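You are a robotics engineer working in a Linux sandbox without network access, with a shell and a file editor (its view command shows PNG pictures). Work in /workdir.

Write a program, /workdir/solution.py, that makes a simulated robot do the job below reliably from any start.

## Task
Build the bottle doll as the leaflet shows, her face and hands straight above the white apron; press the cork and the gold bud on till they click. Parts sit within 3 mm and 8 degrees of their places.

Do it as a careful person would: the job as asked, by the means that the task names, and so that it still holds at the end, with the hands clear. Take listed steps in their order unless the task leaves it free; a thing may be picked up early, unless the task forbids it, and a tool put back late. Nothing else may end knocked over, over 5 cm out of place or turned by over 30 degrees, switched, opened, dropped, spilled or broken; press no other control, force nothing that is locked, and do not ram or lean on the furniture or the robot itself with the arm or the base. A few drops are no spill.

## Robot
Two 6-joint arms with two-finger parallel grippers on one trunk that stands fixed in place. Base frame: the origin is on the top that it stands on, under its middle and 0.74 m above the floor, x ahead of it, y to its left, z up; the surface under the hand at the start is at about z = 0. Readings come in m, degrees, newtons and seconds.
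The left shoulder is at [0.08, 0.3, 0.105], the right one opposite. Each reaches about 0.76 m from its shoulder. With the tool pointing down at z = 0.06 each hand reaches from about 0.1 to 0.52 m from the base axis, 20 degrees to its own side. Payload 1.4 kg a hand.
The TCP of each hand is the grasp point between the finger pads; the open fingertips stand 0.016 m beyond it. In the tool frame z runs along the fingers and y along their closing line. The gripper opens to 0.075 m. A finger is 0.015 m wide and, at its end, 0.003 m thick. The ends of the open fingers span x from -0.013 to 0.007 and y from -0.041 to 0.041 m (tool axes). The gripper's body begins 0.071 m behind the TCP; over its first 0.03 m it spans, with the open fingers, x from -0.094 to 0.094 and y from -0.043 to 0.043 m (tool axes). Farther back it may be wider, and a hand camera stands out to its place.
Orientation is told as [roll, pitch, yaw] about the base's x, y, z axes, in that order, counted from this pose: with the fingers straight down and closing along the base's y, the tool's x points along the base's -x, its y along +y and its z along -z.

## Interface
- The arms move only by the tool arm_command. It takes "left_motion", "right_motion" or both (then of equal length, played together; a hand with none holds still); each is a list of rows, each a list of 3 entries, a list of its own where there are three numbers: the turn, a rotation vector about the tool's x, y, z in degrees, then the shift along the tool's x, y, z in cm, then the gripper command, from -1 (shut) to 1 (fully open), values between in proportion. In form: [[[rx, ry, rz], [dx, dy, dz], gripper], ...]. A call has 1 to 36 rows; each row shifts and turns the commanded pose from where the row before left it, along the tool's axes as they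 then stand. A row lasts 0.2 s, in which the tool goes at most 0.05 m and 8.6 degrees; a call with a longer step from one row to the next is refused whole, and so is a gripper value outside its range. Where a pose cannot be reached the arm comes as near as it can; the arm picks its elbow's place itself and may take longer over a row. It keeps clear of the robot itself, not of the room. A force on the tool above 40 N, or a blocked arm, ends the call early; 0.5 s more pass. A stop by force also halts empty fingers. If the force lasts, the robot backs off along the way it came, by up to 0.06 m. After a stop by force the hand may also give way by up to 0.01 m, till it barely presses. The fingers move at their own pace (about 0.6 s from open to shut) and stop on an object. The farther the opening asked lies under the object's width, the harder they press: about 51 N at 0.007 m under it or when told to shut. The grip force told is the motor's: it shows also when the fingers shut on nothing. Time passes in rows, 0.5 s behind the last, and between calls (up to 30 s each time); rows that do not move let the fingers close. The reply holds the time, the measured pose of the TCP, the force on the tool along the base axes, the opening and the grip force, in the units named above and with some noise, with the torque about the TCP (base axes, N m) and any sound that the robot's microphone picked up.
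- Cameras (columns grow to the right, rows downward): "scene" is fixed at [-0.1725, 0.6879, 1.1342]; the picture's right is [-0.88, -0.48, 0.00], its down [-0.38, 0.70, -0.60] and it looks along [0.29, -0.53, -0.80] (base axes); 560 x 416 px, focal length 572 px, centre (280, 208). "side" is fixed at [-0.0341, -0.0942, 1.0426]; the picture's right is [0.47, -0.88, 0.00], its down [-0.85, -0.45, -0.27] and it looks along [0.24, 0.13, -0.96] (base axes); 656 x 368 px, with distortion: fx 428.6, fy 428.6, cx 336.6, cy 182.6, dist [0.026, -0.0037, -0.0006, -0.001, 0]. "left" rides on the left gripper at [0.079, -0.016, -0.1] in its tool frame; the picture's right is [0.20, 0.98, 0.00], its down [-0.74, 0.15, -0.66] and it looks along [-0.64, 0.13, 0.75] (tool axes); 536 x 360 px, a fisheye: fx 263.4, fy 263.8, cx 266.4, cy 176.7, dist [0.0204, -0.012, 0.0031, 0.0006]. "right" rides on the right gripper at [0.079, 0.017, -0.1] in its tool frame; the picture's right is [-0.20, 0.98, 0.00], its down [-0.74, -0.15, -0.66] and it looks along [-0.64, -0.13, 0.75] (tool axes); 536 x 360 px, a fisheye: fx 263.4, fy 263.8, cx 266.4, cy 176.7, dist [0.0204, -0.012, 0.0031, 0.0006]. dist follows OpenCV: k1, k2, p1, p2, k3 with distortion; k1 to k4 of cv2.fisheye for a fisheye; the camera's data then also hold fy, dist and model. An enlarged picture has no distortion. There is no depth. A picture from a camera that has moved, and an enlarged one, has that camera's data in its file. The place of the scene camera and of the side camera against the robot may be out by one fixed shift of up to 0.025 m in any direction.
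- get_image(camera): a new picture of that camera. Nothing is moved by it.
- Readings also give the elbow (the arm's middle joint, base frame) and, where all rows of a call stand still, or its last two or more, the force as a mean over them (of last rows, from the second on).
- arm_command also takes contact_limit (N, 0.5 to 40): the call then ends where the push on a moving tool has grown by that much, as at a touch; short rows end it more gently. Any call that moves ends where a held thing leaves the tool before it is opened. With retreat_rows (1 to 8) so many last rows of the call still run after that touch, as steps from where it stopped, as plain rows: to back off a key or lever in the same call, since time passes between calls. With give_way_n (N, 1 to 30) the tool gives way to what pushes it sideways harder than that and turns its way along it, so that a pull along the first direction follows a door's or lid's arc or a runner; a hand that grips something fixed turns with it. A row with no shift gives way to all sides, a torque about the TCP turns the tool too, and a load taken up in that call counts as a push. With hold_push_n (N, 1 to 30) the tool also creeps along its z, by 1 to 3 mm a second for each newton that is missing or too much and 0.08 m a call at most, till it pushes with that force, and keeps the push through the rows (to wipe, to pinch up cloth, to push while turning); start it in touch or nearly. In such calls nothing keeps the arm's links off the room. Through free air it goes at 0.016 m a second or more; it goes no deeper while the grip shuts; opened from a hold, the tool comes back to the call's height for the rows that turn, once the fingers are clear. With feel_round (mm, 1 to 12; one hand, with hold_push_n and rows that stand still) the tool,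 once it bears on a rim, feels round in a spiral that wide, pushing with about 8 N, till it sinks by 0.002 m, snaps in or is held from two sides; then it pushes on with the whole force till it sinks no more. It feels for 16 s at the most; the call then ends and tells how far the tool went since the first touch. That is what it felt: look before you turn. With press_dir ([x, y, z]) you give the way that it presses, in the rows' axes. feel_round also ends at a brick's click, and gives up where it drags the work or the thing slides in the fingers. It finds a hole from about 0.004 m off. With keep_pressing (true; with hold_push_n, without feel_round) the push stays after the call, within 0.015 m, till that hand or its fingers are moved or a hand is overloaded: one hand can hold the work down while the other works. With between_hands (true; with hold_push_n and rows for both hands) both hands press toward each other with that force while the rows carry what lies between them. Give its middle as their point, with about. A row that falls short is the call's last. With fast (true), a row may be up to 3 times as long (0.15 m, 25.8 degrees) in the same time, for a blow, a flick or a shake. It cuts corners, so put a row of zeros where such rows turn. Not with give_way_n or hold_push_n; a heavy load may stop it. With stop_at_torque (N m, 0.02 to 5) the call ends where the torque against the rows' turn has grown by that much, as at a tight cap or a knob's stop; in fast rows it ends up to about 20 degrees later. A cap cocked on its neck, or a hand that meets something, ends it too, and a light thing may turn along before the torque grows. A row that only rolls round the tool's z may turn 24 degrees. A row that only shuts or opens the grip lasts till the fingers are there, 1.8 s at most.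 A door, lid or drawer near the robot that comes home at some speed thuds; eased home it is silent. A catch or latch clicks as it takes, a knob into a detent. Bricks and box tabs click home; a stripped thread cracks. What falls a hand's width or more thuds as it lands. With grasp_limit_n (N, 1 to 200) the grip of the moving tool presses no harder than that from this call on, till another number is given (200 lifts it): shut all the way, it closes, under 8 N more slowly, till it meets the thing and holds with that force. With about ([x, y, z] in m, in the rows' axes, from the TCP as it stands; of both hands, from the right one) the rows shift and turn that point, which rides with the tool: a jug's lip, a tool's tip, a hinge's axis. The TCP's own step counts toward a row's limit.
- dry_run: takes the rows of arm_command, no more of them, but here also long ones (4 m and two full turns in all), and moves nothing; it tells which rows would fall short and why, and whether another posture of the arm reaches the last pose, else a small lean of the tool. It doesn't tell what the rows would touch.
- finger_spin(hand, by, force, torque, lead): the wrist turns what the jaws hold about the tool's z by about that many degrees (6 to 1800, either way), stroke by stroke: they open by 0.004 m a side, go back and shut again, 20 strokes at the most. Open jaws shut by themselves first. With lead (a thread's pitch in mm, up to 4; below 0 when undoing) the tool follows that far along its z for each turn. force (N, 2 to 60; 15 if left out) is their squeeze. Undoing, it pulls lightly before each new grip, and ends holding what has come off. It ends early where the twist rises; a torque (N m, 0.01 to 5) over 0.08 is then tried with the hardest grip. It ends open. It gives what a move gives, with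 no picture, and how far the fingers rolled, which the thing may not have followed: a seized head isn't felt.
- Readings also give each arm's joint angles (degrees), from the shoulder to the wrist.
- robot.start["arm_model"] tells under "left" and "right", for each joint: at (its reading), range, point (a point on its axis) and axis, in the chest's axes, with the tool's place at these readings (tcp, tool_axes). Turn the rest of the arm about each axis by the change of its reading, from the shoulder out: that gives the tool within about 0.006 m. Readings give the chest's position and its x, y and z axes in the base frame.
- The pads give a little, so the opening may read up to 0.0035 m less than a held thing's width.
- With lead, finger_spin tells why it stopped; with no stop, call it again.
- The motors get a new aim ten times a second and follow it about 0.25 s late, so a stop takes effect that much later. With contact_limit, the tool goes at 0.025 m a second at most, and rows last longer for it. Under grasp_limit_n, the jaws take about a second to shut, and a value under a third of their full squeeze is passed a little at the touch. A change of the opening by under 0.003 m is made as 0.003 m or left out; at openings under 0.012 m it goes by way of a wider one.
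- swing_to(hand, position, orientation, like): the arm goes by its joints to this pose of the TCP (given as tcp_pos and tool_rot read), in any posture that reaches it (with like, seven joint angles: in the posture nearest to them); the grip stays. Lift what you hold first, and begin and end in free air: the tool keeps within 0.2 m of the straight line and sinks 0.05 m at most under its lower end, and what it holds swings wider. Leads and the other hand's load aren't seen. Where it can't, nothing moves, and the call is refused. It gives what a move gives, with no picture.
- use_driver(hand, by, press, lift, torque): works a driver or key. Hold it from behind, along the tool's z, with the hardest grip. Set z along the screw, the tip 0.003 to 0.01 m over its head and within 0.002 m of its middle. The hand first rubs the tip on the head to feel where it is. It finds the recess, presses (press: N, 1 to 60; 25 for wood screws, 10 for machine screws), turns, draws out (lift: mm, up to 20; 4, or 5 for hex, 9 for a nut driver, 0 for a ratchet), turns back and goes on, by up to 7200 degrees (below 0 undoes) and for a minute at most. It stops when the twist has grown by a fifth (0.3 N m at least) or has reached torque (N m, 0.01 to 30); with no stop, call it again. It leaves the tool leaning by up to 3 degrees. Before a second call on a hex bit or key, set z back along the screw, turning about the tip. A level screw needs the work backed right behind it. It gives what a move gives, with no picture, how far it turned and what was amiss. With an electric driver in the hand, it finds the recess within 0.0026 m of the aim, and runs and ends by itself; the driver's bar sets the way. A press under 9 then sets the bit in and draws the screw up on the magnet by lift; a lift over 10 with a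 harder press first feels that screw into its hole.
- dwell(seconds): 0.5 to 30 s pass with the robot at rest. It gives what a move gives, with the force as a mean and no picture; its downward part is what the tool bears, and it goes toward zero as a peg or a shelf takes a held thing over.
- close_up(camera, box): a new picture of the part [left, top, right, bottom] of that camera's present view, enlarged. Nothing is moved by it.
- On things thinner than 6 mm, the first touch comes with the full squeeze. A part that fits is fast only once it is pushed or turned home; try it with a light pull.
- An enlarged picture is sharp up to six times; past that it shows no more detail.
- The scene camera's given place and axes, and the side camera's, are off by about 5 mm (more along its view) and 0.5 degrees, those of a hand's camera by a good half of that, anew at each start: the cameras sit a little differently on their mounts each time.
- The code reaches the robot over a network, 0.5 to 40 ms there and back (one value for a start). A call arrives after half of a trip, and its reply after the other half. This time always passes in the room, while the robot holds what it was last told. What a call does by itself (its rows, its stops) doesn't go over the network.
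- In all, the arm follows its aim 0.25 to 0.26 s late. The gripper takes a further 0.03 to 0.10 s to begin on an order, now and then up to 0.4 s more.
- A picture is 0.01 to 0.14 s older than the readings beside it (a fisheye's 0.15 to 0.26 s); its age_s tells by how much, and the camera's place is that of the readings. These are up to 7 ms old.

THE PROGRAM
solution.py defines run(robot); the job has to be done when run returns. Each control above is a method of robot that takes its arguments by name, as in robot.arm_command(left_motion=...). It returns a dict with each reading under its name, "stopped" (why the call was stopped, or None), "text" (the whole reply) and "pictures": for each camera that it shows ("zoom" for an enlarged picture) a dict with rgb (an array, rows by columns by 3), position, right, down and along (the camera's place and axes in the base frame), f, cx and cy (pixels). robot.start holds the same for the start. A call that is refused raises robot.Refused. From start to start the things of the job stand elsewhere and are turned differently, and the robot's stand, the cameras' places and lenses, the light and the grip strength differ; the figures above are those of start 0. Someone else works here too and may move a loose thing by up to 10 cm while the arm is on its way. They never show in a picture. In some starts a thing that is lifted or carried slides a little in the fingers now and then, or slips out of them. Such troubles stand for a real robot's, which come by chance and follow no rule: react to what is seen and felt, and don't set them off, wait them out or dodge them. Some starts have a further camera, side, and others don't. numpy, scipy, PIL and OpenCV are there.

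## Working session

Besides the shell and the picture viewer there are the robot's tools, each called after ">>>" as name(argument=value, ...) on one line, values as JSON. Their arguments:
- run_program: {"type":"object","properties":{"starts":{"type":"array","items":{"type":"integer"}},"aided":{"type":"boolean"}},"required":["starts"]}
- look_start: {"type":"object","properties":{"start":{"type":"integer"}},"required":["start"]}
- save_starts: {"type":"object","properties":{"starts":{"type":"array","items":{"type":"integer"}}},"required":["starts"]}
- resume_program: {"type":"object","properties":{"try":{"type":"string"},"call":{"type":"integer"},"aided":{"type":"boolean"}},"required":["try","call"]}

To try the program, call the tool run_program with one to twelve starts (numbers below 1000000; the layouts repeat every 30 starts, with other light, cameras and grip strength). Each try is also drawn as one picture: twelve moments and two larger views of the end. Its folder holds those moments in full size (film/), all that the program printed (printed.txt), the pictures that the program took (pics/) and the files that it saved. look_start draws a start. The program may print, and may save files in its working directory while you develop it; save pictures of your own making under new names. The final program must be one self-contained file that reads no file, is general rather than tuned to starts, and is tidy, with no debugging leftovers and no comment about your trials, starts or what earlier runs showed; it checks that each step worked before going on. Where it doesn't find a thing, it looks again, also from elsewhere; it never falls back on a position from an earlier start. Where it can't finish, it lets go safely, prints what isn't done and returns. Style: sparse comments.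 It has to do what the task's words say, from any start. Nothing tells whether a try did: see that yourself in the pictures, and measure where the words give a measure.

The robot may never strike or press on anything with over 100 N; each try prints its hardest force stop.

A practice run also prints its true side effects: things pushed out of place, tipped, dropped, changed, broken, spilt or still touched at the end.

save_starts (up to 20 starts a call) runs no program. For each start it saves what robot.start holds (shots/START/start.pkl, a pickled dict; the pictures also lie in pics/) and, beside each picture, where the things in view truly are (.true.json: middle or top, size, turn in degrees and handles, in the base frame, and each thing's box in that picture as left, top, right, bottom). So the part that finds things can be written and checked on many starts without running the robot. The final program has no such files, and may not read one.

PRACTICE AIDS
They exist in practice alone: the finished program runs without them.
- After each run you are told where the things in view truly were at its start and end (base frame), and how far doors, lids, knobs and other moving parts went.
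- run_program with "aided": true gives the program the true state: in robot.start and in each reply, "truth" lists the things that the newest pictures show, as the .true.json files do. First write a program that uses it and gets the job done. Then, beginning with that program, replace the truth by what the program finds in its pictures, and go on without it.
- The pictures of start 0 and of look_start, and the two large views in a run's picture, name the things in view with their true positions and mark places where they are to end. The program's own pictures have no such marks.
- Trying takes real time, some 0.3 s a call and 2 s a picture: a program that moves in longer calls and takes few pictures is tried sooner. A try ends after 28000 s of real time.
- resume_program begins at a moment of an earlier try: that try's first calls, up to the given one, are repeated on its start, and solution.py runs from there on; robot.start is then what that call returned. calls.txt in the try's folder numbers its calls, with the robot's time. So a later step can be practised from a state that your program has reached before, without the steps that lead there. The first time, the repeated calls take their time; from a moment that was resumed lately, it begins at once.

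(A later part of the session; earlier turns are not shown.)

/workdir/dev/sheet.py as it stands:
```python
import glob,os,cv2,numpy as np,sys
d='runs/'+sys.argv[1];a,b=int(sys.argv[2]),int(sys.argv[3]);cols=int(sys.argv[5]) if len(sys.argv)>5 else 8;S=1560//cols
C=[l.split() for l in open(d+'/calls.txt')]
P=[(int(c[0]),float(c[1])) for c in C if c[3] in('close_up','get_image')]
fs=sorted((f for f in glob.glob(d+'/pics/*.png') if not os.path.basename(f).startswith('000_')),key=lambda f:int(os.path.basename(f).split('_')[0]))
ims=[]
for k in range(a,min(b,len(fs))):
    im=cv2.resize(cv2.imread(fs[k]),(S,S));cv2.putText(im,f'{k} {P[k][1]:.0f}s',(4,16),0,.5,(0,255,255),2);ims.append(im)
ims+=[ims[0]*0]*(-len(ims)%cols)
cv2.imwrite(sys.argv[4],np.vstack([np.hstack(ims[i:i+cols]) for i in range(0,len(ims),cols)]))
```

```bash
cd /workdir; cat src/f_scene.py
```

```text
BOARDS = ("left board", "right board")
LEAFLET_ROOM = Solid([np.vstack([LEAFLET.V - 6 * EX, LEAFLET.V + 120 * EX])], "white")
FAR = 30.0


def other(side):
    return "right" if side == "left" else "left"


def balls_at(X, radius):
    return np.c_[X, np.full(len(X), radius)]


def link_points(q, side):
    """Points along the forearm, the wrist and the motor on it."""
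    _, axes, points = forward(q, side, True)
    elbow, knuckle, wrist = (points[..., j, None, :] for j in (2, 3, 4))
    forearm = elbow + (knuckle - elbow) * np.linspace(0, 1, 7)[:, None]
    return np.concatenate([forearm, (knuckle + wrist) / 2, wrist, wrist + 70 * axes[..., 4, None, :]], -2)


def upper_arm(side, T):
    """Balls for an arm's foot and upper arm, with the room that the other arm has to leave them."""
    foot, shoulder, elbow = forward(inverse(T, side), side, True)[2][:3]
    return balls_at(np.vstack([np.linspace(foot * [1, 1, 0], foot, 3), np.linspace(shoulder, elbow, 8)]), 64)


def off_own_foot(side, corners):
    x, y, z = np.moveaxis(corners - foot_of(side) * [1, 1, 0], -1, 0)
    return np.maximum(np.hypot(x, np.maximum(np.abs(y) - 55 * np.clip(1 - z / 130, 0, 1), 0)) - 68, z - 180).min(-1)


def resting_pose(side):
    return pose(tool_rot(0, 35 * DEG), [320, 385 * SIDE[side], 255])


class Scene(Belief):
    """The belief with shapes: what covers what in a picture, and how much room a hand has."""

    def __init__(self, reply):
        self.kit = make_kit()
        super().__init__(reply)
        self.shapes = {name: part.shape for name, part in self.kit.items()}
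        self.shapes.update({BOARDS[0]: BOARD, BOARDS[1]: BOARD, "leaflet": LEAFLET})
        self.floor, self.ghosts, self.score = 135.0, {}, 0.0

    def loosen(self, name, sigma, about=(0, 0, 0)):
        super().loosen(name, sigma * [1, 1, 1, 1, 1, not (name in self.kit and self.kit[name].round)], about)

    def doubt_depth(self, side, name, depth):
        """Allows for what one camera sees poorly: how far off a held part is, and how it leans that way."""
        grip = inv(self.local[name])[:3, 3]
        ray = unit(grip - (inv(self.where(name)) @ self.where(side + " camera"))[:3, 3])
        self.allow(name, [np.r_[depth * ray, 0 * EZ], np.r_[0 * EZ, 1.5 * DEG * unit(np.cross(ray, EZ))]], grip)

    def forget(self, name):
        """Gives a thing up for lost; till it is found, the hands keep away from where the doll may reach."""
        self.ghosts.pop(name, None)
        if self.holder(name) and self.holder("bottle") and self.misfit(name)[0] < 30:
            low, high, radius = (0, 200 if self.on_doll() else 80, 105) if name == "bottle" else (80, STEM_TOP, 25)
            self.ghosts[name] = balls_at(self.where("bottle")[:3, 3] * [1, 1, 0] + np.outer(spaced(low, high, 20), EZ), radius)
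        super().forget(name)

    def figure(self, name):
        """A thing's shape together with what sits firmly on it, and the names of all that."""
        riders = [rider for rider in self.kit if self.parent.get(rider) == name and rider != "cork"]
        members = [(self.shapes[name], pose())] + [(self.shapes[rider], self.local[rider]) for rider in riders]
        return Group(members) if riders else self.shapes[name], [name] + riders

    def things(self):
        return [name for name in self.shapes if self.holder(name)]

    def holder(self, name):
        """The table or the hand that bears a thing; None if its place is unknown."""
        while name not in (*SIDE, "table", None):
            name = self.parent.get(name)
        return name

    def carried(self, side):
        return [name for name in self.things() if self.holder(name) == side]

    def centre(self, name):
        return apply(self.where(name), [self.kit[name].centre])[0]

    def on_doll(self):
        return [name for name in self.kit if self.parent.get(name) in ("bottle", "cork")]

    def spindle(self, name):
        """The neck or stem that a part goes on, and the doll's frame as that has it."""
        if self.kit[name].entry < STEM_TOP:
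            return "bottle", self.where("bottle")
        return "cork", self.where("cork") @ pose(p=-NECK_TOP * EZ)

    def misfit(self, name):
        """How far a part is beside its place and above it, and how far it is tilted and turned."""
        T = inv(self.where("bottle")) @ self.where(name)
        return norm(T[:2, 3]), T[2, 3] - self.kit[name].seat, tilt_of(T), bearing(T[:3, 0]) * self.kit[name].faces

    def turn_doubt(self, name):
        J = self.trace(name)[1][5]
        return np.sqrt(J @ self.P @ J)

    def support(self, X):
        height = np.zeros(np.shape(X)[:-1])
        for name in BOARDS:
            if name in self.parent:
                T = self.where(name)
                height[(np.abs((X - T[:3, 3]) @ T[:3, :2]) < BOARD.V.max(0)[:2]).all(-1)] = BOARD_TOP
        return height

    def above_ground(self, X):
        clear = X[..., 2] - self.floor
        for name, solid in zip(BOARDS + ("leaflet",), (BOARD, BOARD, LEAFLET_ROOM)):
            if name in self.parent:
                T = self.where(name)
                clear = np.minimum(clear, solid.distance((X - T[:3, 3]) @ T[:3, :3]))
        return clear

    def thing_balls(self, side, skip=()):
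        """Balls (x, y, z, radius) that stand for everything on the table, and for where lost things may be."""
        balls = [balls_at(np.outer(spaced(0, 600, 30), EZ), 58)]
        balls += [ghost for name, ghost in self.ghosts.items() if name not in self.parent]
        if side:
            balls.append(upper_arm(other(side), resting_pose(other(side))))
        for name in self.things():
            if name in skip or self.holder(name) in SIDE and side in (None, self.holder(name)):
                continue
            shape, T = self.shapes[name], self.where(name)
            if name in self.kit:
                balls.append(balls_at(apply(T, shape.points[:int(60 + 4 * shape.radius)]), 1.0))
            else:
                edges = shape.creases[shape.creases[:, 2] > BOARD_TOP - 1, :3]
                balls.append(balls_at(apply(T, edges), 8 if name == "leaflet" else 0))
            if name == "right board":
                balls.append(balls_at(apply(T, PEGS[:-2]), 3.5))
        return np.vstack(balls)

    def arm_balls(self, side, T=None):
        T = self.where(side) if T is None else T
        gap = self.gap[side] / 2
        hand = [[-1, y, 8, 12] for y in (gap, -gap)] + [[-10, y, -12, 20] for y in (gap, -gap)]
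        hand += [[x, y, z, 30] for x, z in ((-18, -42), (-18, -72), (-50, -62), (-80, -72)) for y in (gap + 8, 0, -gap - 8)]
        hand += [[-44, 0, z, 40] for z in (-110, -150, -190)] + [[x, 0, -115, 28] for x in (0, 40, 85)]
        hand = np.array(hand, float)
        balls = np.vstack([np.c_[apply(T, hand[:, :3]), hand[:, 3]], balls_at(link_points(self.joints_for(side, T), side), 48)])
        return np.vstack([balls + [0, 0, 0, 8], upper_arm(side, T)])

    def clearance(self, side, T, gap, balls, carrying=True, ground=True):
        """For each hand pose, the least distance from the ground and the balls, up to FAR."""
        hand = hand_shape(round(gap))
        corners, links = apply(T, hand.V), link_points(self.joints_for(side, T), side)
        clear = np.minimum(off_own_foot(side, corners), FAR)
        if ground:
            clear = np.minimum.reduce([clear, (self.above_ground(corners) - hand.V_padding).min(-1), self.above_ground(links).min(-1) - 45])
        coarse = np.vstack([balls[balls[:, 3] > 4], balls[balls[:, 3] <= 4][::12]])
        clear = np.minimum(clear, (norm(links[:, :, None] - coarse[:, :3]) - coarse[:, 3]).min((1, 2)) - 48)
        movers = [(hand, T)]
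        for name in self.carried(side) if carrying else ():
            held = T @ inv(self.where(side)) @ self.where(name)
            clear = np.minimum(clear, self.above_ground(apply(held, self.shapes[name].points[:80])).min(-1))
            movers.append((self.shapes[name], held))
        for shape, poses in movers:
            X = apply(inv(poses), balls[:, :3])
            reach = (balls[:, 3] + FAR)[:, None]
            i, j = np.nonzero(((X > shape.V.min(0) - reach) & (X < shape.V.max(0) + reach)).all(-1))
            np.minimum.at(clear, i, shape.distance(X[i, j]) - balls[j, 3])
        return clear

    def room_beside(self, side, poses, other_pose=None):
        """How far a hand at these poses keeps off the other arm."""
        return self.clearance(side, poses, self.gap[side], self.arm_balls(other(side), other_pose), False, False).min()

    def covers(self, side, camera, skip=(), hands=True):
        back = inv(camera)
        covers = [(self.shapes[name], back @ self.where(name)) for name in self.things() if name not in skip]
        if hands:
            covers += [(hand_shape(round(self.gap[s]), s != side), back @ self.where(s)) for s in SIDE]
        return covers

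    def sight(self, side, name):
        """A thing's pose in a camera's frame, and how its twist depends on the state."""
        (camera, K), (T, J) = self.trace(side + " camera"), self.trace(name)
        M = inv(camera) @ T
        return M, J - adjoint(inv(M)) @ K

    def absorb(self, pic, name, shape, fit, gate=np.inf):
        M, J = self.sight(pic.camera, name)
        middle = fit.points[0].mean(0)
        ray = middle - inv(fit.T)[:3, 3]
        size = 1 + np.sqrt(np.mean(np.sum((fit.points[0] - middle) * fit.points[1], 1) ** 2))
        pixel = norm(ray) / pic.f[0]
        doubt = np.diag(spread(0.1 + 0.0003 * norm(ray) + 0.5 * pixel, 0.1 + 8 / shape.radius + 30 * pixel / size) ** 2)
        doubt[:3, :3] += np.outer(ray, ray) * (0.002 + (0.04 + 0.35 * pixel) / size) ** 2
        A = fit.root @ adjoint(pose(p=middle))
        miss = fit.rest - fit.root @ untwist(inv(fit.T) @ M)
        return self.update(fit.root @ J, miss, np.eye(6) + A @ doubt @ A.T, gate)

    def match(self, pic, shape, M, C, covers):
        """The best fit to the picture around pose M with covariance C."""
        X, m = shape.outline(inv(M)[:3, 3], 100)[:2]
        if not len(X):
            return Fit(M)
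        J = np.c_[m, np.cross(X, m)]
        wide = 2.5 * np.sqrt(np.percentile(np.einsum("ij,jk,ik->i", J, C, J), 92))
        middle = apply(M, [shape.middle])[0]
        fine = max(0.9, 3 * norm(middle) / pic.f[0])
        first = np.clip(wide, 1.5 * fine, max(0.3 * shape.radius if isinstance(shape, Solid) else 5, 2 * fine))
        reaches = np.r_[np.geomspace(first, fine, 2 + int(np.log(first / fine) / 0.6)), fine]
        prior = M, np.linalg.inv(np.linalg.cholesky(C))
        starts = [M]
        if wide > 1.5 * first:
            turns = np.arange(6) * np.pi / 3
            sideways = np.c_[np.cos(turns), np.sin(turns), 0 * turns] @ swing(EZ, middle).T
            starts += list(shifted(M, sideways * min(0.6 * wide, 2 * first)))
        if len(starts) > 1:
            M = max((refine(shape, pic, T, reaches[:2], covers, prior, 150) for T in starts), key=lambda f: f.score).T
        return refine(shape, pic, M, reaches, covers, prior)

    def measure(self, pic, name, moved=None):
        """Refines a thing's pose from a picture just taken; tells whether it is seen, None if its place is hidden.

        moved: how far it may have been pushed unnoticed.
        """
        side, (shape, members) = pic.camera, (self.shapes[name], [name]) if moved is None else self.figure(name)
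        covers = self.covers(side, self.where(side + " camera"), members)
        M, J = self.sight(side, name)
        A = adjoint(pose(p=shape.middle))
        C = J @ self.P @ J.T + A @ np.diag(spread(0.25, 0.4) ** 2) @ A.T
        fit, loose = self.match(pic, shape, M, C, covers), False
        if moved is not None:
            second = self.match(pic, shape, M, C + A @ np.diag(moved ** 2) @ A.T, covers)
            change = inv(M) @ second.T
            impossible = name in self.on_doll() and (self.misfit(name)[1] + change[2, 3] < -2
                                                     or tilt_of(self.where(name) @ change) > 12 * DEG)
            if second.score > 1.12 * fit.score + 0.02 and not impossible:
                fit, loose = second, True
        if name == "bottle" and fit.score > 0.25 and moved is not None:
            turn, doubt = apron_turn(pic, fit.T, covers)
            if doubt:
                DBG.note("apron", turn / DEG, doubt / DEG)  #D
                self.recast(name, pose(rotz(turn + bearing((inv(M) @ fit.T)[:3, 0]))))
                self.loosen(name, doubt * np.r_[0 * EZ, EZ])
                fit = refine(shape, pic, fit.T @ pose(rotz(turn)), [2, 1, 1], covers)
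        paint = paint_score(shape, pic, fit.T, covers) if name in self.kit else 1.2 * fit.score
        seen, self.score = fit.count >= 30 and fit.score > (0.255 if name == "bud" else 0.18) and paint > 0.42, fit.score
        surprise = -1  #D
        if seen:
            if loose:
                self.loosen(name, moved, shape.middle)
            surprise = self.absorb(pic, name, shape, fit, 9)
            if surprise > 9 and moved is not None:
                self.loosen(name, moved, shape.middle)
                surprise = self.absorb(pic, name, shape, fit, 9)
            seen = surprise <= 9
        DBG.measured(self, pic, name, M, fit, paint, loose, surprise, seen)  #D
        return seen if fit.count >= 30 else None

    def measure_fingers(self, pic):
        side = pic.camera
        M, J = self.sight(side, side)
        shape = hand_shape(round(self.gap[side]), False)
        fit = self.match(pic, shape, M, J @ self.P @ J.T + np.diag(spread(0.3, 0.1) ** 2), ())
        DBG.measured(self, pic, "fingers", M, fit, 1, False, -1, fit.score > 0.25)  #D
        return fit.score > 0.25 and self.absorb(pic, side, shape, fit, 6) <= 6
```

```bash
cd /workdir; ls runs/026_start330 | head; cat runs/026_start330/printed.txt; sed -n 312,322p src/j_job.py; cat src/c_parts.py; cat dev/debug.py
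```

```text
calls.txt
film
film.png
pics
printed.txt
solution.py
Setback: the bottle isn't as it was.
The cork has clicked home.
Setback: the pad isn't on the doll.
The bud has clicked home.
The doll is built.

    def check_doll(self, side, spindle="bottle"):
        """Looks whether the doll still stands where it was."""
        if not self.look_at_spindle(side, spindle):
            self.scene.forget("bottle")
            raise Setback("the doll isn't where it was")

    def line_up(self, side, name):
        """Measures the held part against the neck or stem under it."""
        scene, part = self.scene, self.scene.kit[name]
        spindle, frame = scene.spindle(name)


# ---------------------------------------------------------------- the kit

DRESS = belly((27.8, 0), (28, 44), (20.1, 80), "red", (2, 3.9), 10)


def dress_radius(z):
    return np.interp(z, [p[1] for p in DRESS], [p[0] for p in DRESS])


def half_apron(z):
    return np.interp(z, [14, 76], [39.4, 21.4]) * DEG


def bottle_shape():
    body = banded(DRESS[:-1] + [(20.1, 80, "skin")], (0, 1.7, "yellow"), (1.7, 12.4, "green"), (12.4, 14.3, "yellow"))
    neck = [(12.5, 80, "skin"), (12.5, 128.7, "skin"), (11.2, 130, "skin"), (9.7, 130, "skin"), (8.7, 129, "any"),
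            (8.7, 95, "any"), (0, 95, "any")]

    def border(angle, z, left, right):
        r, higher = dress_radius(z), dress_radius(z + 1)
        e = np.c_[np.cos(angle), np.sin(angle), 0 * angle]
        return painted_line(e * r[:, None] + np.outer(z, EZ), unit(e + np.outer(r - higher, EZ)), left, right)

    def apron(V, paint):
        front = (np.abs(bearing(V)) < half_apron(V[:, 2])) & (V[:, 2] < 76.7)
        return np.where(front & (paint == colour("red")), colour("white"), paint)

    z = np.linspace(16, 76, 50)
    lines = [border(half_apron(z), z, "white", "red"), border(-half_apron(z), z, "red", "white")]
    return Shape([[(0, 0, "any")] + body + neck], 1.6, 0.7, apron, lines)


def bodice_shape():
    lathes = [belly((17.3, 0), (19.4, 19.3), (16.4, 28), "green", (1.1, 2.2), 5) + bore(12.9, 28, "green", 1.0)]
    arm = np.array([[0.1, 19.3, 21.6], [2.1, 28.8, 15.6], [8.6, 33, 8.2], [21.7, 21.2, 8.1], [24.8, 4.5, 12.4]])
    for P in (arm, arm * [1, -1, 1]):
        lathes += [rod(P[0], P[1], 4.6, "green"), ball(P[2], 3.3, "skin"), ball(P[3], 3.3, "skin"), ball(P[4], 4.5, "skin")]
        lathes += [rod(a, b, 3.3, "skin") for a, b in zip(P[1:], P[2:])]
    return Shape(lathes)


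def head_shape():
    radii, middle = np.array([19.4, 19.4, 20]), 18 * EZ
    skull = [(19.4 * np.cos(t), 18 + 20 * np.sin(t), "black") for t in np.linspace(-1, 1, 25) * np.arcsin(0.9)]

    def oval(turn, rise, width, height, inside, outside):
        t = np.linspace(0, 2 * np.pi, int(140 * width))
        y, z = width * np.cos(t), height * np.sin(t)
        N = np.c_[np.sqrt(1 - y * y - z * z), y, z] @ (rotz(turn * DEG) @ rot(-rise * DEG * EY)).T
        line = painted_line(middle + radii * N, N, inside, outside)
        return line[line[:, 2] > 0.3]

    def face(V, paint):
        d = (V - middle) / radii @ rot(24 * DEG * EY)
        inside = (d[:, 0] > 0) & (np.hypot(d[:, 1] / 0.9, d[:, 2] / 0.882) < 1) & (norm(d) > 0.99)
        return np.where(inside, colour("skin"), paint)

    lines = [oval(0, -24, 0.9, 0.882, "skin", "black")] + [oval(s, 2.1, 0.193, 0.104, "white", "skin") for s in (21.4, -21.4)]
    return Shape([skull + bore(3.35, 36, "black"), ball([-22.1, 0, 17.3], 9.1, "black")], 0.9, paint=face, lines=lines)


def pot_shape(radius, height, paint):
    r, h = radius, height
    wall = belly((0.52 * r, 0), (0.97 * r, 0.41 * h), (0.555 * r, 0.8 * h), paint, (3, 3))
    wall += [(0.555 * r, 0.87 * h, paint), (0.693 * r, 0.937 * h, paint), (0.693 * r, h, paint)]
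    wall = banded(wall, (0.25 * h, 0.285 * h, "white"), (0.285 * h, 0.633 * h, "any"), (0.633 * h, 0.668 * h, "white"))
    return Shape([wall + bore(3.4, h, paint)], 0.8)


def ring_shape(core, radius, height, hole, paint):
    return Shape([belly((core, 0), (radius, height / 2), (core, height), paint, (3, 3), 4) + bore(hole, height, paint)], 0.8)


def necklace_shape():
    pearls = [ball(rotz(a) @ [17.9, 0, 4.5], 4.1, "white") for a in np.arange(13) * 2 * np.pi / 13]
    return Shape([[(15.1, 0, "gold"), (15.1, 9, "gold")] + bore(12.9, 9, "gold", 1.0)] + pearls, 0.9)


def cork_shape():
    return Shape([[(0, -13, "any"), (7, -13, "any"), (8.3, -11, "any"), (8.3, 0, "skin"), (12.5, 0, "skin"), (12.5, 5, "skin"),
                   (3, 5, "stem"), (3, 108.5, "stem"), (2, 109.5, "stem"), (0, 109.5, "stem")]])


def bud_shape():
    corners = np.array([(6.45, 0), (8.4, 3.75), (8.45, 9), (7.55, 13.7), (4, 18.9), (0.8, 22)])
    rounded = [b + 0.15 * (end - b) for a, b, c in zip(corners, corners[1:], corners[2:]) for end in (a, c)]
    wall = [(r, z, "gold") for r, z in [corners[0], *rounded, corners[-1], (0, 22)]]
    socket = [(0, 9, "any"), (3.2, 9, "any"), (3.2, 0.8, "gold"), (4, 0, "gold")]
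    around = rotz(spaced(0, 354, 6) * DEG) @ EX
    return Shape([wall + socket], 0.6, lines=[painted_line(8.45 * around + 9 * EZ, around, "gold", "gold")])


NECK_TOP, STEM_TOP = 130.0, 239.5


class Part:
    """seat and entry: the height of its foot on the finished doll, and where it first meets the neck or stem.

    width and holds: where the fingers grip it. lies: its tilt in degrees when it lies on its side.
    """

    def __init__(self, shape, paints, seat, entry, width, holds, lies=0, traits="", weight=0.0):
        self.shape, self.paints, self.seat, self.entry = shape, paints.split(), seat, entry
        self.width, self.holds, self.lies, self.weight = width, holds, lies * DEG, weight
        self.faces, self.flips, self.clicks, self.round = (trait in traits for trait in ("faces", "flips", "clicks", "round"))
        self.centre = EZ * shape.middle[2]


def make_kit():
    return {
        "bottle": Part(bottle_shape(), "red", 0, 0, 25, [104, 116], 90, "faces", 3.8),
        "sash": Part(ring_shape(20.7, 20.7, 10, 12.9, "yellow"), "yellow", 80, NECK_TOP, 41.4, [7], 0, "round flips"),
        "bodice": Part(bodice_shape(), "green", 90, NECK_TOP, 38.8, [20, 22.5], 0, "faces"),
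        "necklace": Part(necklace_shape(), "white gold", 118, NECK_TOP, 43.5, [4.8], 0, "flips"),
        "cork": Part(cork_shape(), "stem skin", 130, NECK_TOP + 13, 6, [24, 36, 50], 95, "round clicks"),
        "head": Part(head_shape(), "black", 135, STEM_TOP, 39, [18], 0, "faces"),
        "pad": Part(ring_shape(13.25, 14.45, 8, 3.4, "pink"), "pink", 171, STEM_TOP, 28.2, [5.5], 0, "round flips"),
        "large pot": Part(pot_shape(21, 28, "orange"), "orange", 179, STEM_TOP, 40.8, [11.6], 113, "round"),
        "small pot": Part(pot_shape(16, 22, "blue"), "blue", 207, STEM_TOP, 31, [9.1], 113, "round"),
        "bud": Part(bud_shape(), "gold", 230.5, STEM_TOP, 17, [6.5], 92, "round clicks"),
    }


BOARD_TOP = 18.0
BOARD = Slab([box([-119.6, 119.6], [-99.6, 99.6], [0, BOARD_TOP])], "wood", step=4)
PEGS = np.array([[x, y, z] for x, y in ((-59, 44), (47, 43), (59, -44), (-47, -43), (0, 0)) for z in (21, 25)], float)
SHEET = pose(rot(27 * DEG * EY))
LEAFLET = Solid([apply(SHEET, box([0, 3], [-210, 210], [0, 297]))], "white", step=5)

# Sections through a finger: z, its edges in x, its inner and outer face in y.
FINGER = [(15, -4.7, 6.8, -0.05, 2.85), (-13.5, -30, 6.7, 0.6, 8.1), (-55, -69, 6.7, 3.55, 25.8)]


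@lru_cache(maxsize=200)
def hand_shape(gap, whole=True):
    """The gripper in its tool frame; whole adds what lies behind its own camera."""
    cuts = [np.array([[far, inner, z], [near, inner, z], [near, outer, z], [far, inner + 2, z]]) + EY * gap / 2
            for z, far, near, inner, outer in FINGER]
    root = np.vstack([cuts[2], box([-98, 7], [gap / 2 + 4, gap / 2 + 27], [-72, -58])])
    pieces = [np.vstack(cuts[:2]), np.vstack(cuts[1:]), root]
    blocks = [piece * [1, s, 1] for piece in pieces for s in (1, -1)] + [box([-98, 7], [-43, 43], [-90, -68])]
    if whole:
        blocks += [box([-76, -12], [-32, 32], [-235, -90]), box([70, 100], [-30, 30], [-128, -96]),
                   box([-15, 75], [-20, 20], [-132, -112])]
    shape = Solid(blocks, "grey", 0 if whole else 4, 0.8, [0, 0, 1, 1, 3, 3, 4, 5, 6, 5])
    shape.creases = shape.creases[shape.creases[:, 2] > -45]
    return shape

import pickle, time, traceback
np.set_printoptions(precision=1, suppress=True, linewidth=220)
TRUE = {'doll head': 'head', 'yarn pad': 'pad', 'large water pot': 'large pot', 'small water pot': 'small pot', 'gold bud': 'bud',
        'dress bottle': 'bottle', 'yarn sash': 'sash', 'bodice': 'bodice', 'pearl necklace': 'necklace', 'long-stemmed cork': 'cork',
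        'bodice board': 'left board', 'bead board': 'right board', 'doll leaflet': 'leaflet'}
BBOX = {'head': [-5.8, 0, 18], 'bodice': [5.0, 0, 14], 'cork': [0, 0, 48.2], 'left board': [0, 0, 9], 'right board': [0, 0, 14],
        'leaflet': [89.5, 0, 133], 'bottle': [0, 0, 65], 'sash': [0, 0, 5], 'necklace': [0, 0, 4.5], 'pad': [0, 0, 4],
        'large pot': [0, 0, 14], 'small pot': [0, 0, 11], 'bud': [0, 0, 11]}


class Debug:
    def open(s, robot):
        s.r, s.Refused, s.start = robot, robot.Refused, robot.start
        s.f, s.t, s.truth, s.npic, s.meas, s.cpu0 = open('notes.txt', 'w'), 0.0, {}, 0, [], time.process_time()
        s.calls = [('start', {}, s.strip(robot.start))]
        s.fine = open('fine.txt', 'w')
        return s

    def strip(s, r):
        for t in r.get('truth', []):
            if t['name'] in TRUE:
                s.truth[TRUE[t['name']]] = t
        s.t = r.get('t', s.t)
        out = dict(r)
        out['pictures'] = {k: {a: b for a, b in p.items() if a != 'rgb'} for k, p in r.get('pictures', {}).items()}
        return out

    def __getattr__(s, n):
        if n not in ('arm_command', 'get_image', 'close_up', 'dwell', 'dry_run'):
            raise AttributeError(n)

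        def f(**k):
            r = getattr(s.r, n)(**k)
            s.calls.append((n, k, s.strip(r)))
            s.npic += n in ('get_image', 'close_up')
            odd = [x for x in r if not x.startswith(('left_', 'right_', 'chest')) and x not in ('stopped', 'text', 't', 'truth', 'pictures') and 'times;' not in x and 'joints allow' not in x and x != 'taken' and 'head pan' not in x and 'so far' not in x]
            if r.get('stopped') or odd:
                s.say('  reply:', r.get('stopped'), [(x, r[x]) for x in odd])
            return r
        return f

    def enough(s):
        s.setbacks = s.__dict__.get('setbacks', 0) + 1
        return s.setbacks > 11 or s.t > 1500

    def head(s):
        return f'[{len(s.calls) - 1} {s.t:.0f}s c{time.process_time() - s.cpu0:.0f}]'

    def say(s, *a):
        print(s.head(), *a, file=s.f, flush=True)
        s.note(*a)

    def note(s, *a):
        print(s.head(), *a, file=s.fine, flush=True)

    def off(s, scene, name):
        if name not in s.truth or name not in scene.parent:
            return ''
        t, T = s.truth[name], scene.where(name)
        d = apply(T, [BBOX[name]])[0] - 1000 * np.array(t['centre'])
        yaw = wrap(bearing(T[:3, 0]) - (t['yaw'] + (90 if name.endswith(('board', 'leaflet')) else -90)) * DEG) / DEG
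        return f"off{d} tilt {tilt_of(T) / DEG:.1f}/{t['tilt']}" + (f' dyaw {yaw:.1f}' if name in ('bottle', 'bodice', 'head', 'left board', 'right board', 'leaflet') else '')

    def measured(s, scene, pic, name, M, fit, paint, loose, surprise, seen):
        side = pic.camera
        d = untwist(inv(M) @ fit.T)
        s.note(f'   see p{s.npic} {side[0]} {name} sc {fit.score:.2f} n {fit.count} pt {paint:.2f} {"LOOSE " * loose}su {surprise:.1f} '
               f'{"" if seen else "UNSEEN "}d {norm(d[:3]):.1f} {norm(d[3:]) / DEG:.1f}', s.off(scene, name))
        back = inv(scene.where(side + ' camera'))
        s.meas.append(dict(pic=getattr(pic, 'number', s.npic), call=len(s.calls) - 1, side=side, name=name, M=M, T=fit.T, score=fit.score, count=fit.count, paint=paint,
                           seen=seen, gap=dict(scene.gap), gain=pic.gain, camera=inv(back), parent=scene.parent.get(name),
                           poses={n: back @ scene.where(n) for n in scene.things() + list(SIDE)}, truth=s.truth.get(name)))

    def close(s):
        s.say('end; pictures', s.npic)
        pickle.dump(dict(calls=s.calls, meas=s.meas), open('log.pkl', 'wb'))


DBG = Debug()
```

```bash
cd /workdir; python3 dev/sheet.py 026_start330 98 108 /tmp/a.png 4; ls runs/026_start330/pics | sed -n 190,220p
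```

```text
349_zoom.png
368_zoom.json
368_zoom.png
369_zoom.json
369_zoom.png
372_zoom.json
372_zoom.png
373_zoom.json
373_zoom.png
374_zoom.json
374_zoom.png
377_zoom.json
377_zoom.png
379_zoom.json
379_zoom.png
385_zoom.json
385_zoom.png
388_zoom.json
388_zoom.png
391_zoom.json
391_zoom.png
392_zoom.json
392_zoom.png
395_zoom.json
395_zoom.png
396_zoom.json
396_zoom.png
405_zoom.json
405_zoom.png
426_zoom.json
426_zoom.png
```

View /tmp/a.png

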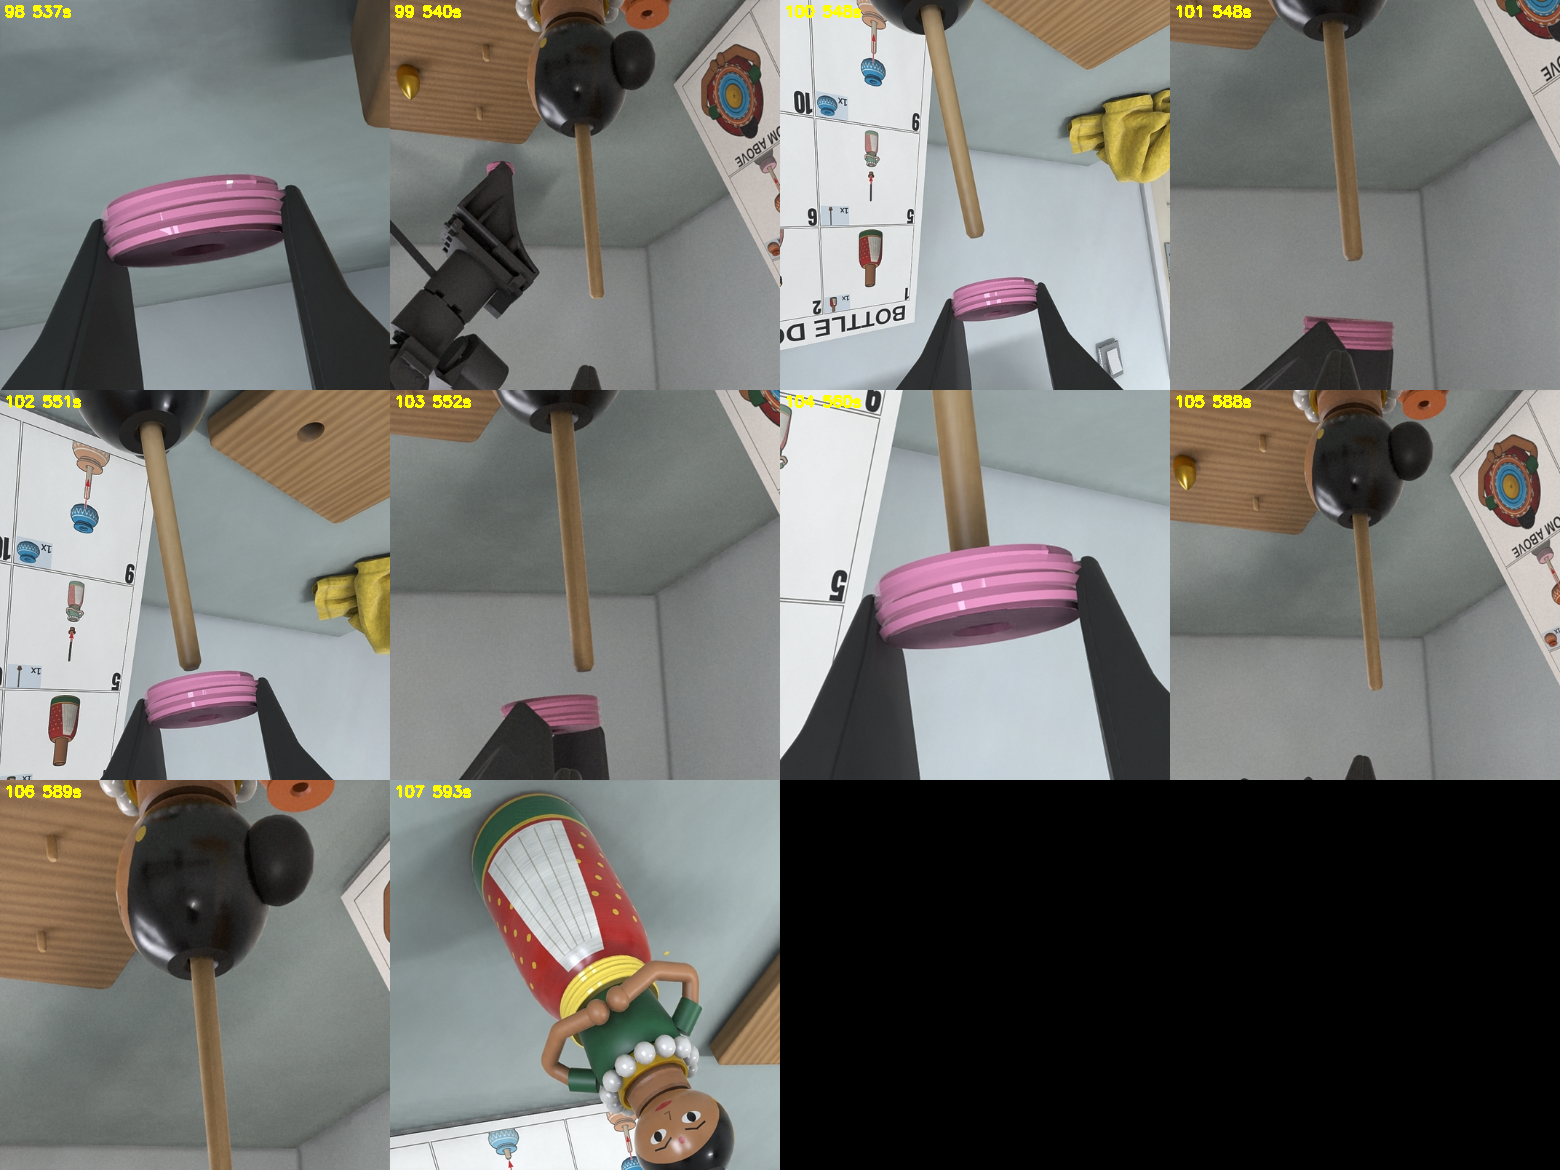

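```bash
cd /workdir; cat dev/sheet.py; ls runs/026_start330/pics/*.png | sed -n 97,110p; sed -n 370,400p runs/026_start330/calls.txt | cut -c1-260
```

```text
import glob,os,cv2,numpy as np,sys
d='runs/'+sys.argv[1];a,b=int(sys.argv[2]),int(sys.argv[3]);cols=int(sys.argv[5]) if len(sys.argv)>5 else 8;S=1560//cols
C=[l.split() for l in open(d+'/calls.txt')]
P=[(int(c[0]),float(c[1])) for c in C if c[3] in('close_up','get_image')]
fs=sorted((f for f in glob.glob(d+'/pics/*.png') if not os.path.basename(f).startswith('000_')),key=lambda f:int(os.path.basename(f).split('_')[0]))
ims=[]
for k in range(a,min(b,len(fs))):
    im=cv2.resize(cv2.imread(fs[k]),(S,S));cv2.putText(im,f'{k} {P[k][1]:.0f}s',(4,16),0,.5,(0,255,255),2);ims.append(im)
ims+=[ims[0]*0]*(-len(ims)%cols)
cv2.imwrite(sys.argv[4],np.vstack([np.hstack(ims[i:i+cols]) for i in range(0,len(ims),cols)]))
runs/026_start330/pics/369_zoom.png
runs/026_start330/pics/372_zoom.png
runs/026_start330/pics/373_zoom.png
runs/026_start330/pics/374_zoom.png
runs/026_start330/pics/377_zoom.png
runs/026_start330/pics/379_zoom.png
runs/026_start330/pics/385_zoom.png
runs/026_start330/pics/388_zoom.png
runs/026_start330/pics/391_zoom.png
runs/026_start330/pics/392_zoom.png
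runs/026_start330/pics/395_zoom.png
runs/026_start330/pics/396_zoom.png
runs/026_start330/pics/405_zoom.png
runs/026_start330/pics/426_zoom.png
370 570.5 s arm_command
371 572.5 s arm_command
372 573.6 s arm_command
373 574.6 s arm_command
374 575.7 s arm_command
375 577.7 s arm_command
376 579.5 s arm_command
377 580.6 s arm_command
378 581.6 s arm_command
379 583.0 s arm_command
380 584.7 s arm_command
381 586.7 s arm_command
382 588.4 s arm_command
383 588.5 s close_up
384 589.1 s close_up
385 590.9 s arm_command
386 592.9 s arm_command
387 593.0 s close_up
388 594.0 s close_up
389 594.5 s close_up
390 597.6 s arm_command
391 597.7 s close_up
392 598.7 s close_up
393 599.2 s close_up
394 606.1 s arm_command
395 606.1 s get_image
396 609.6 s arm_command
397 609.6 s get_image
398 612.1 s arm_command
399 612.1 s get_image
400 615.1 s arm_command
```

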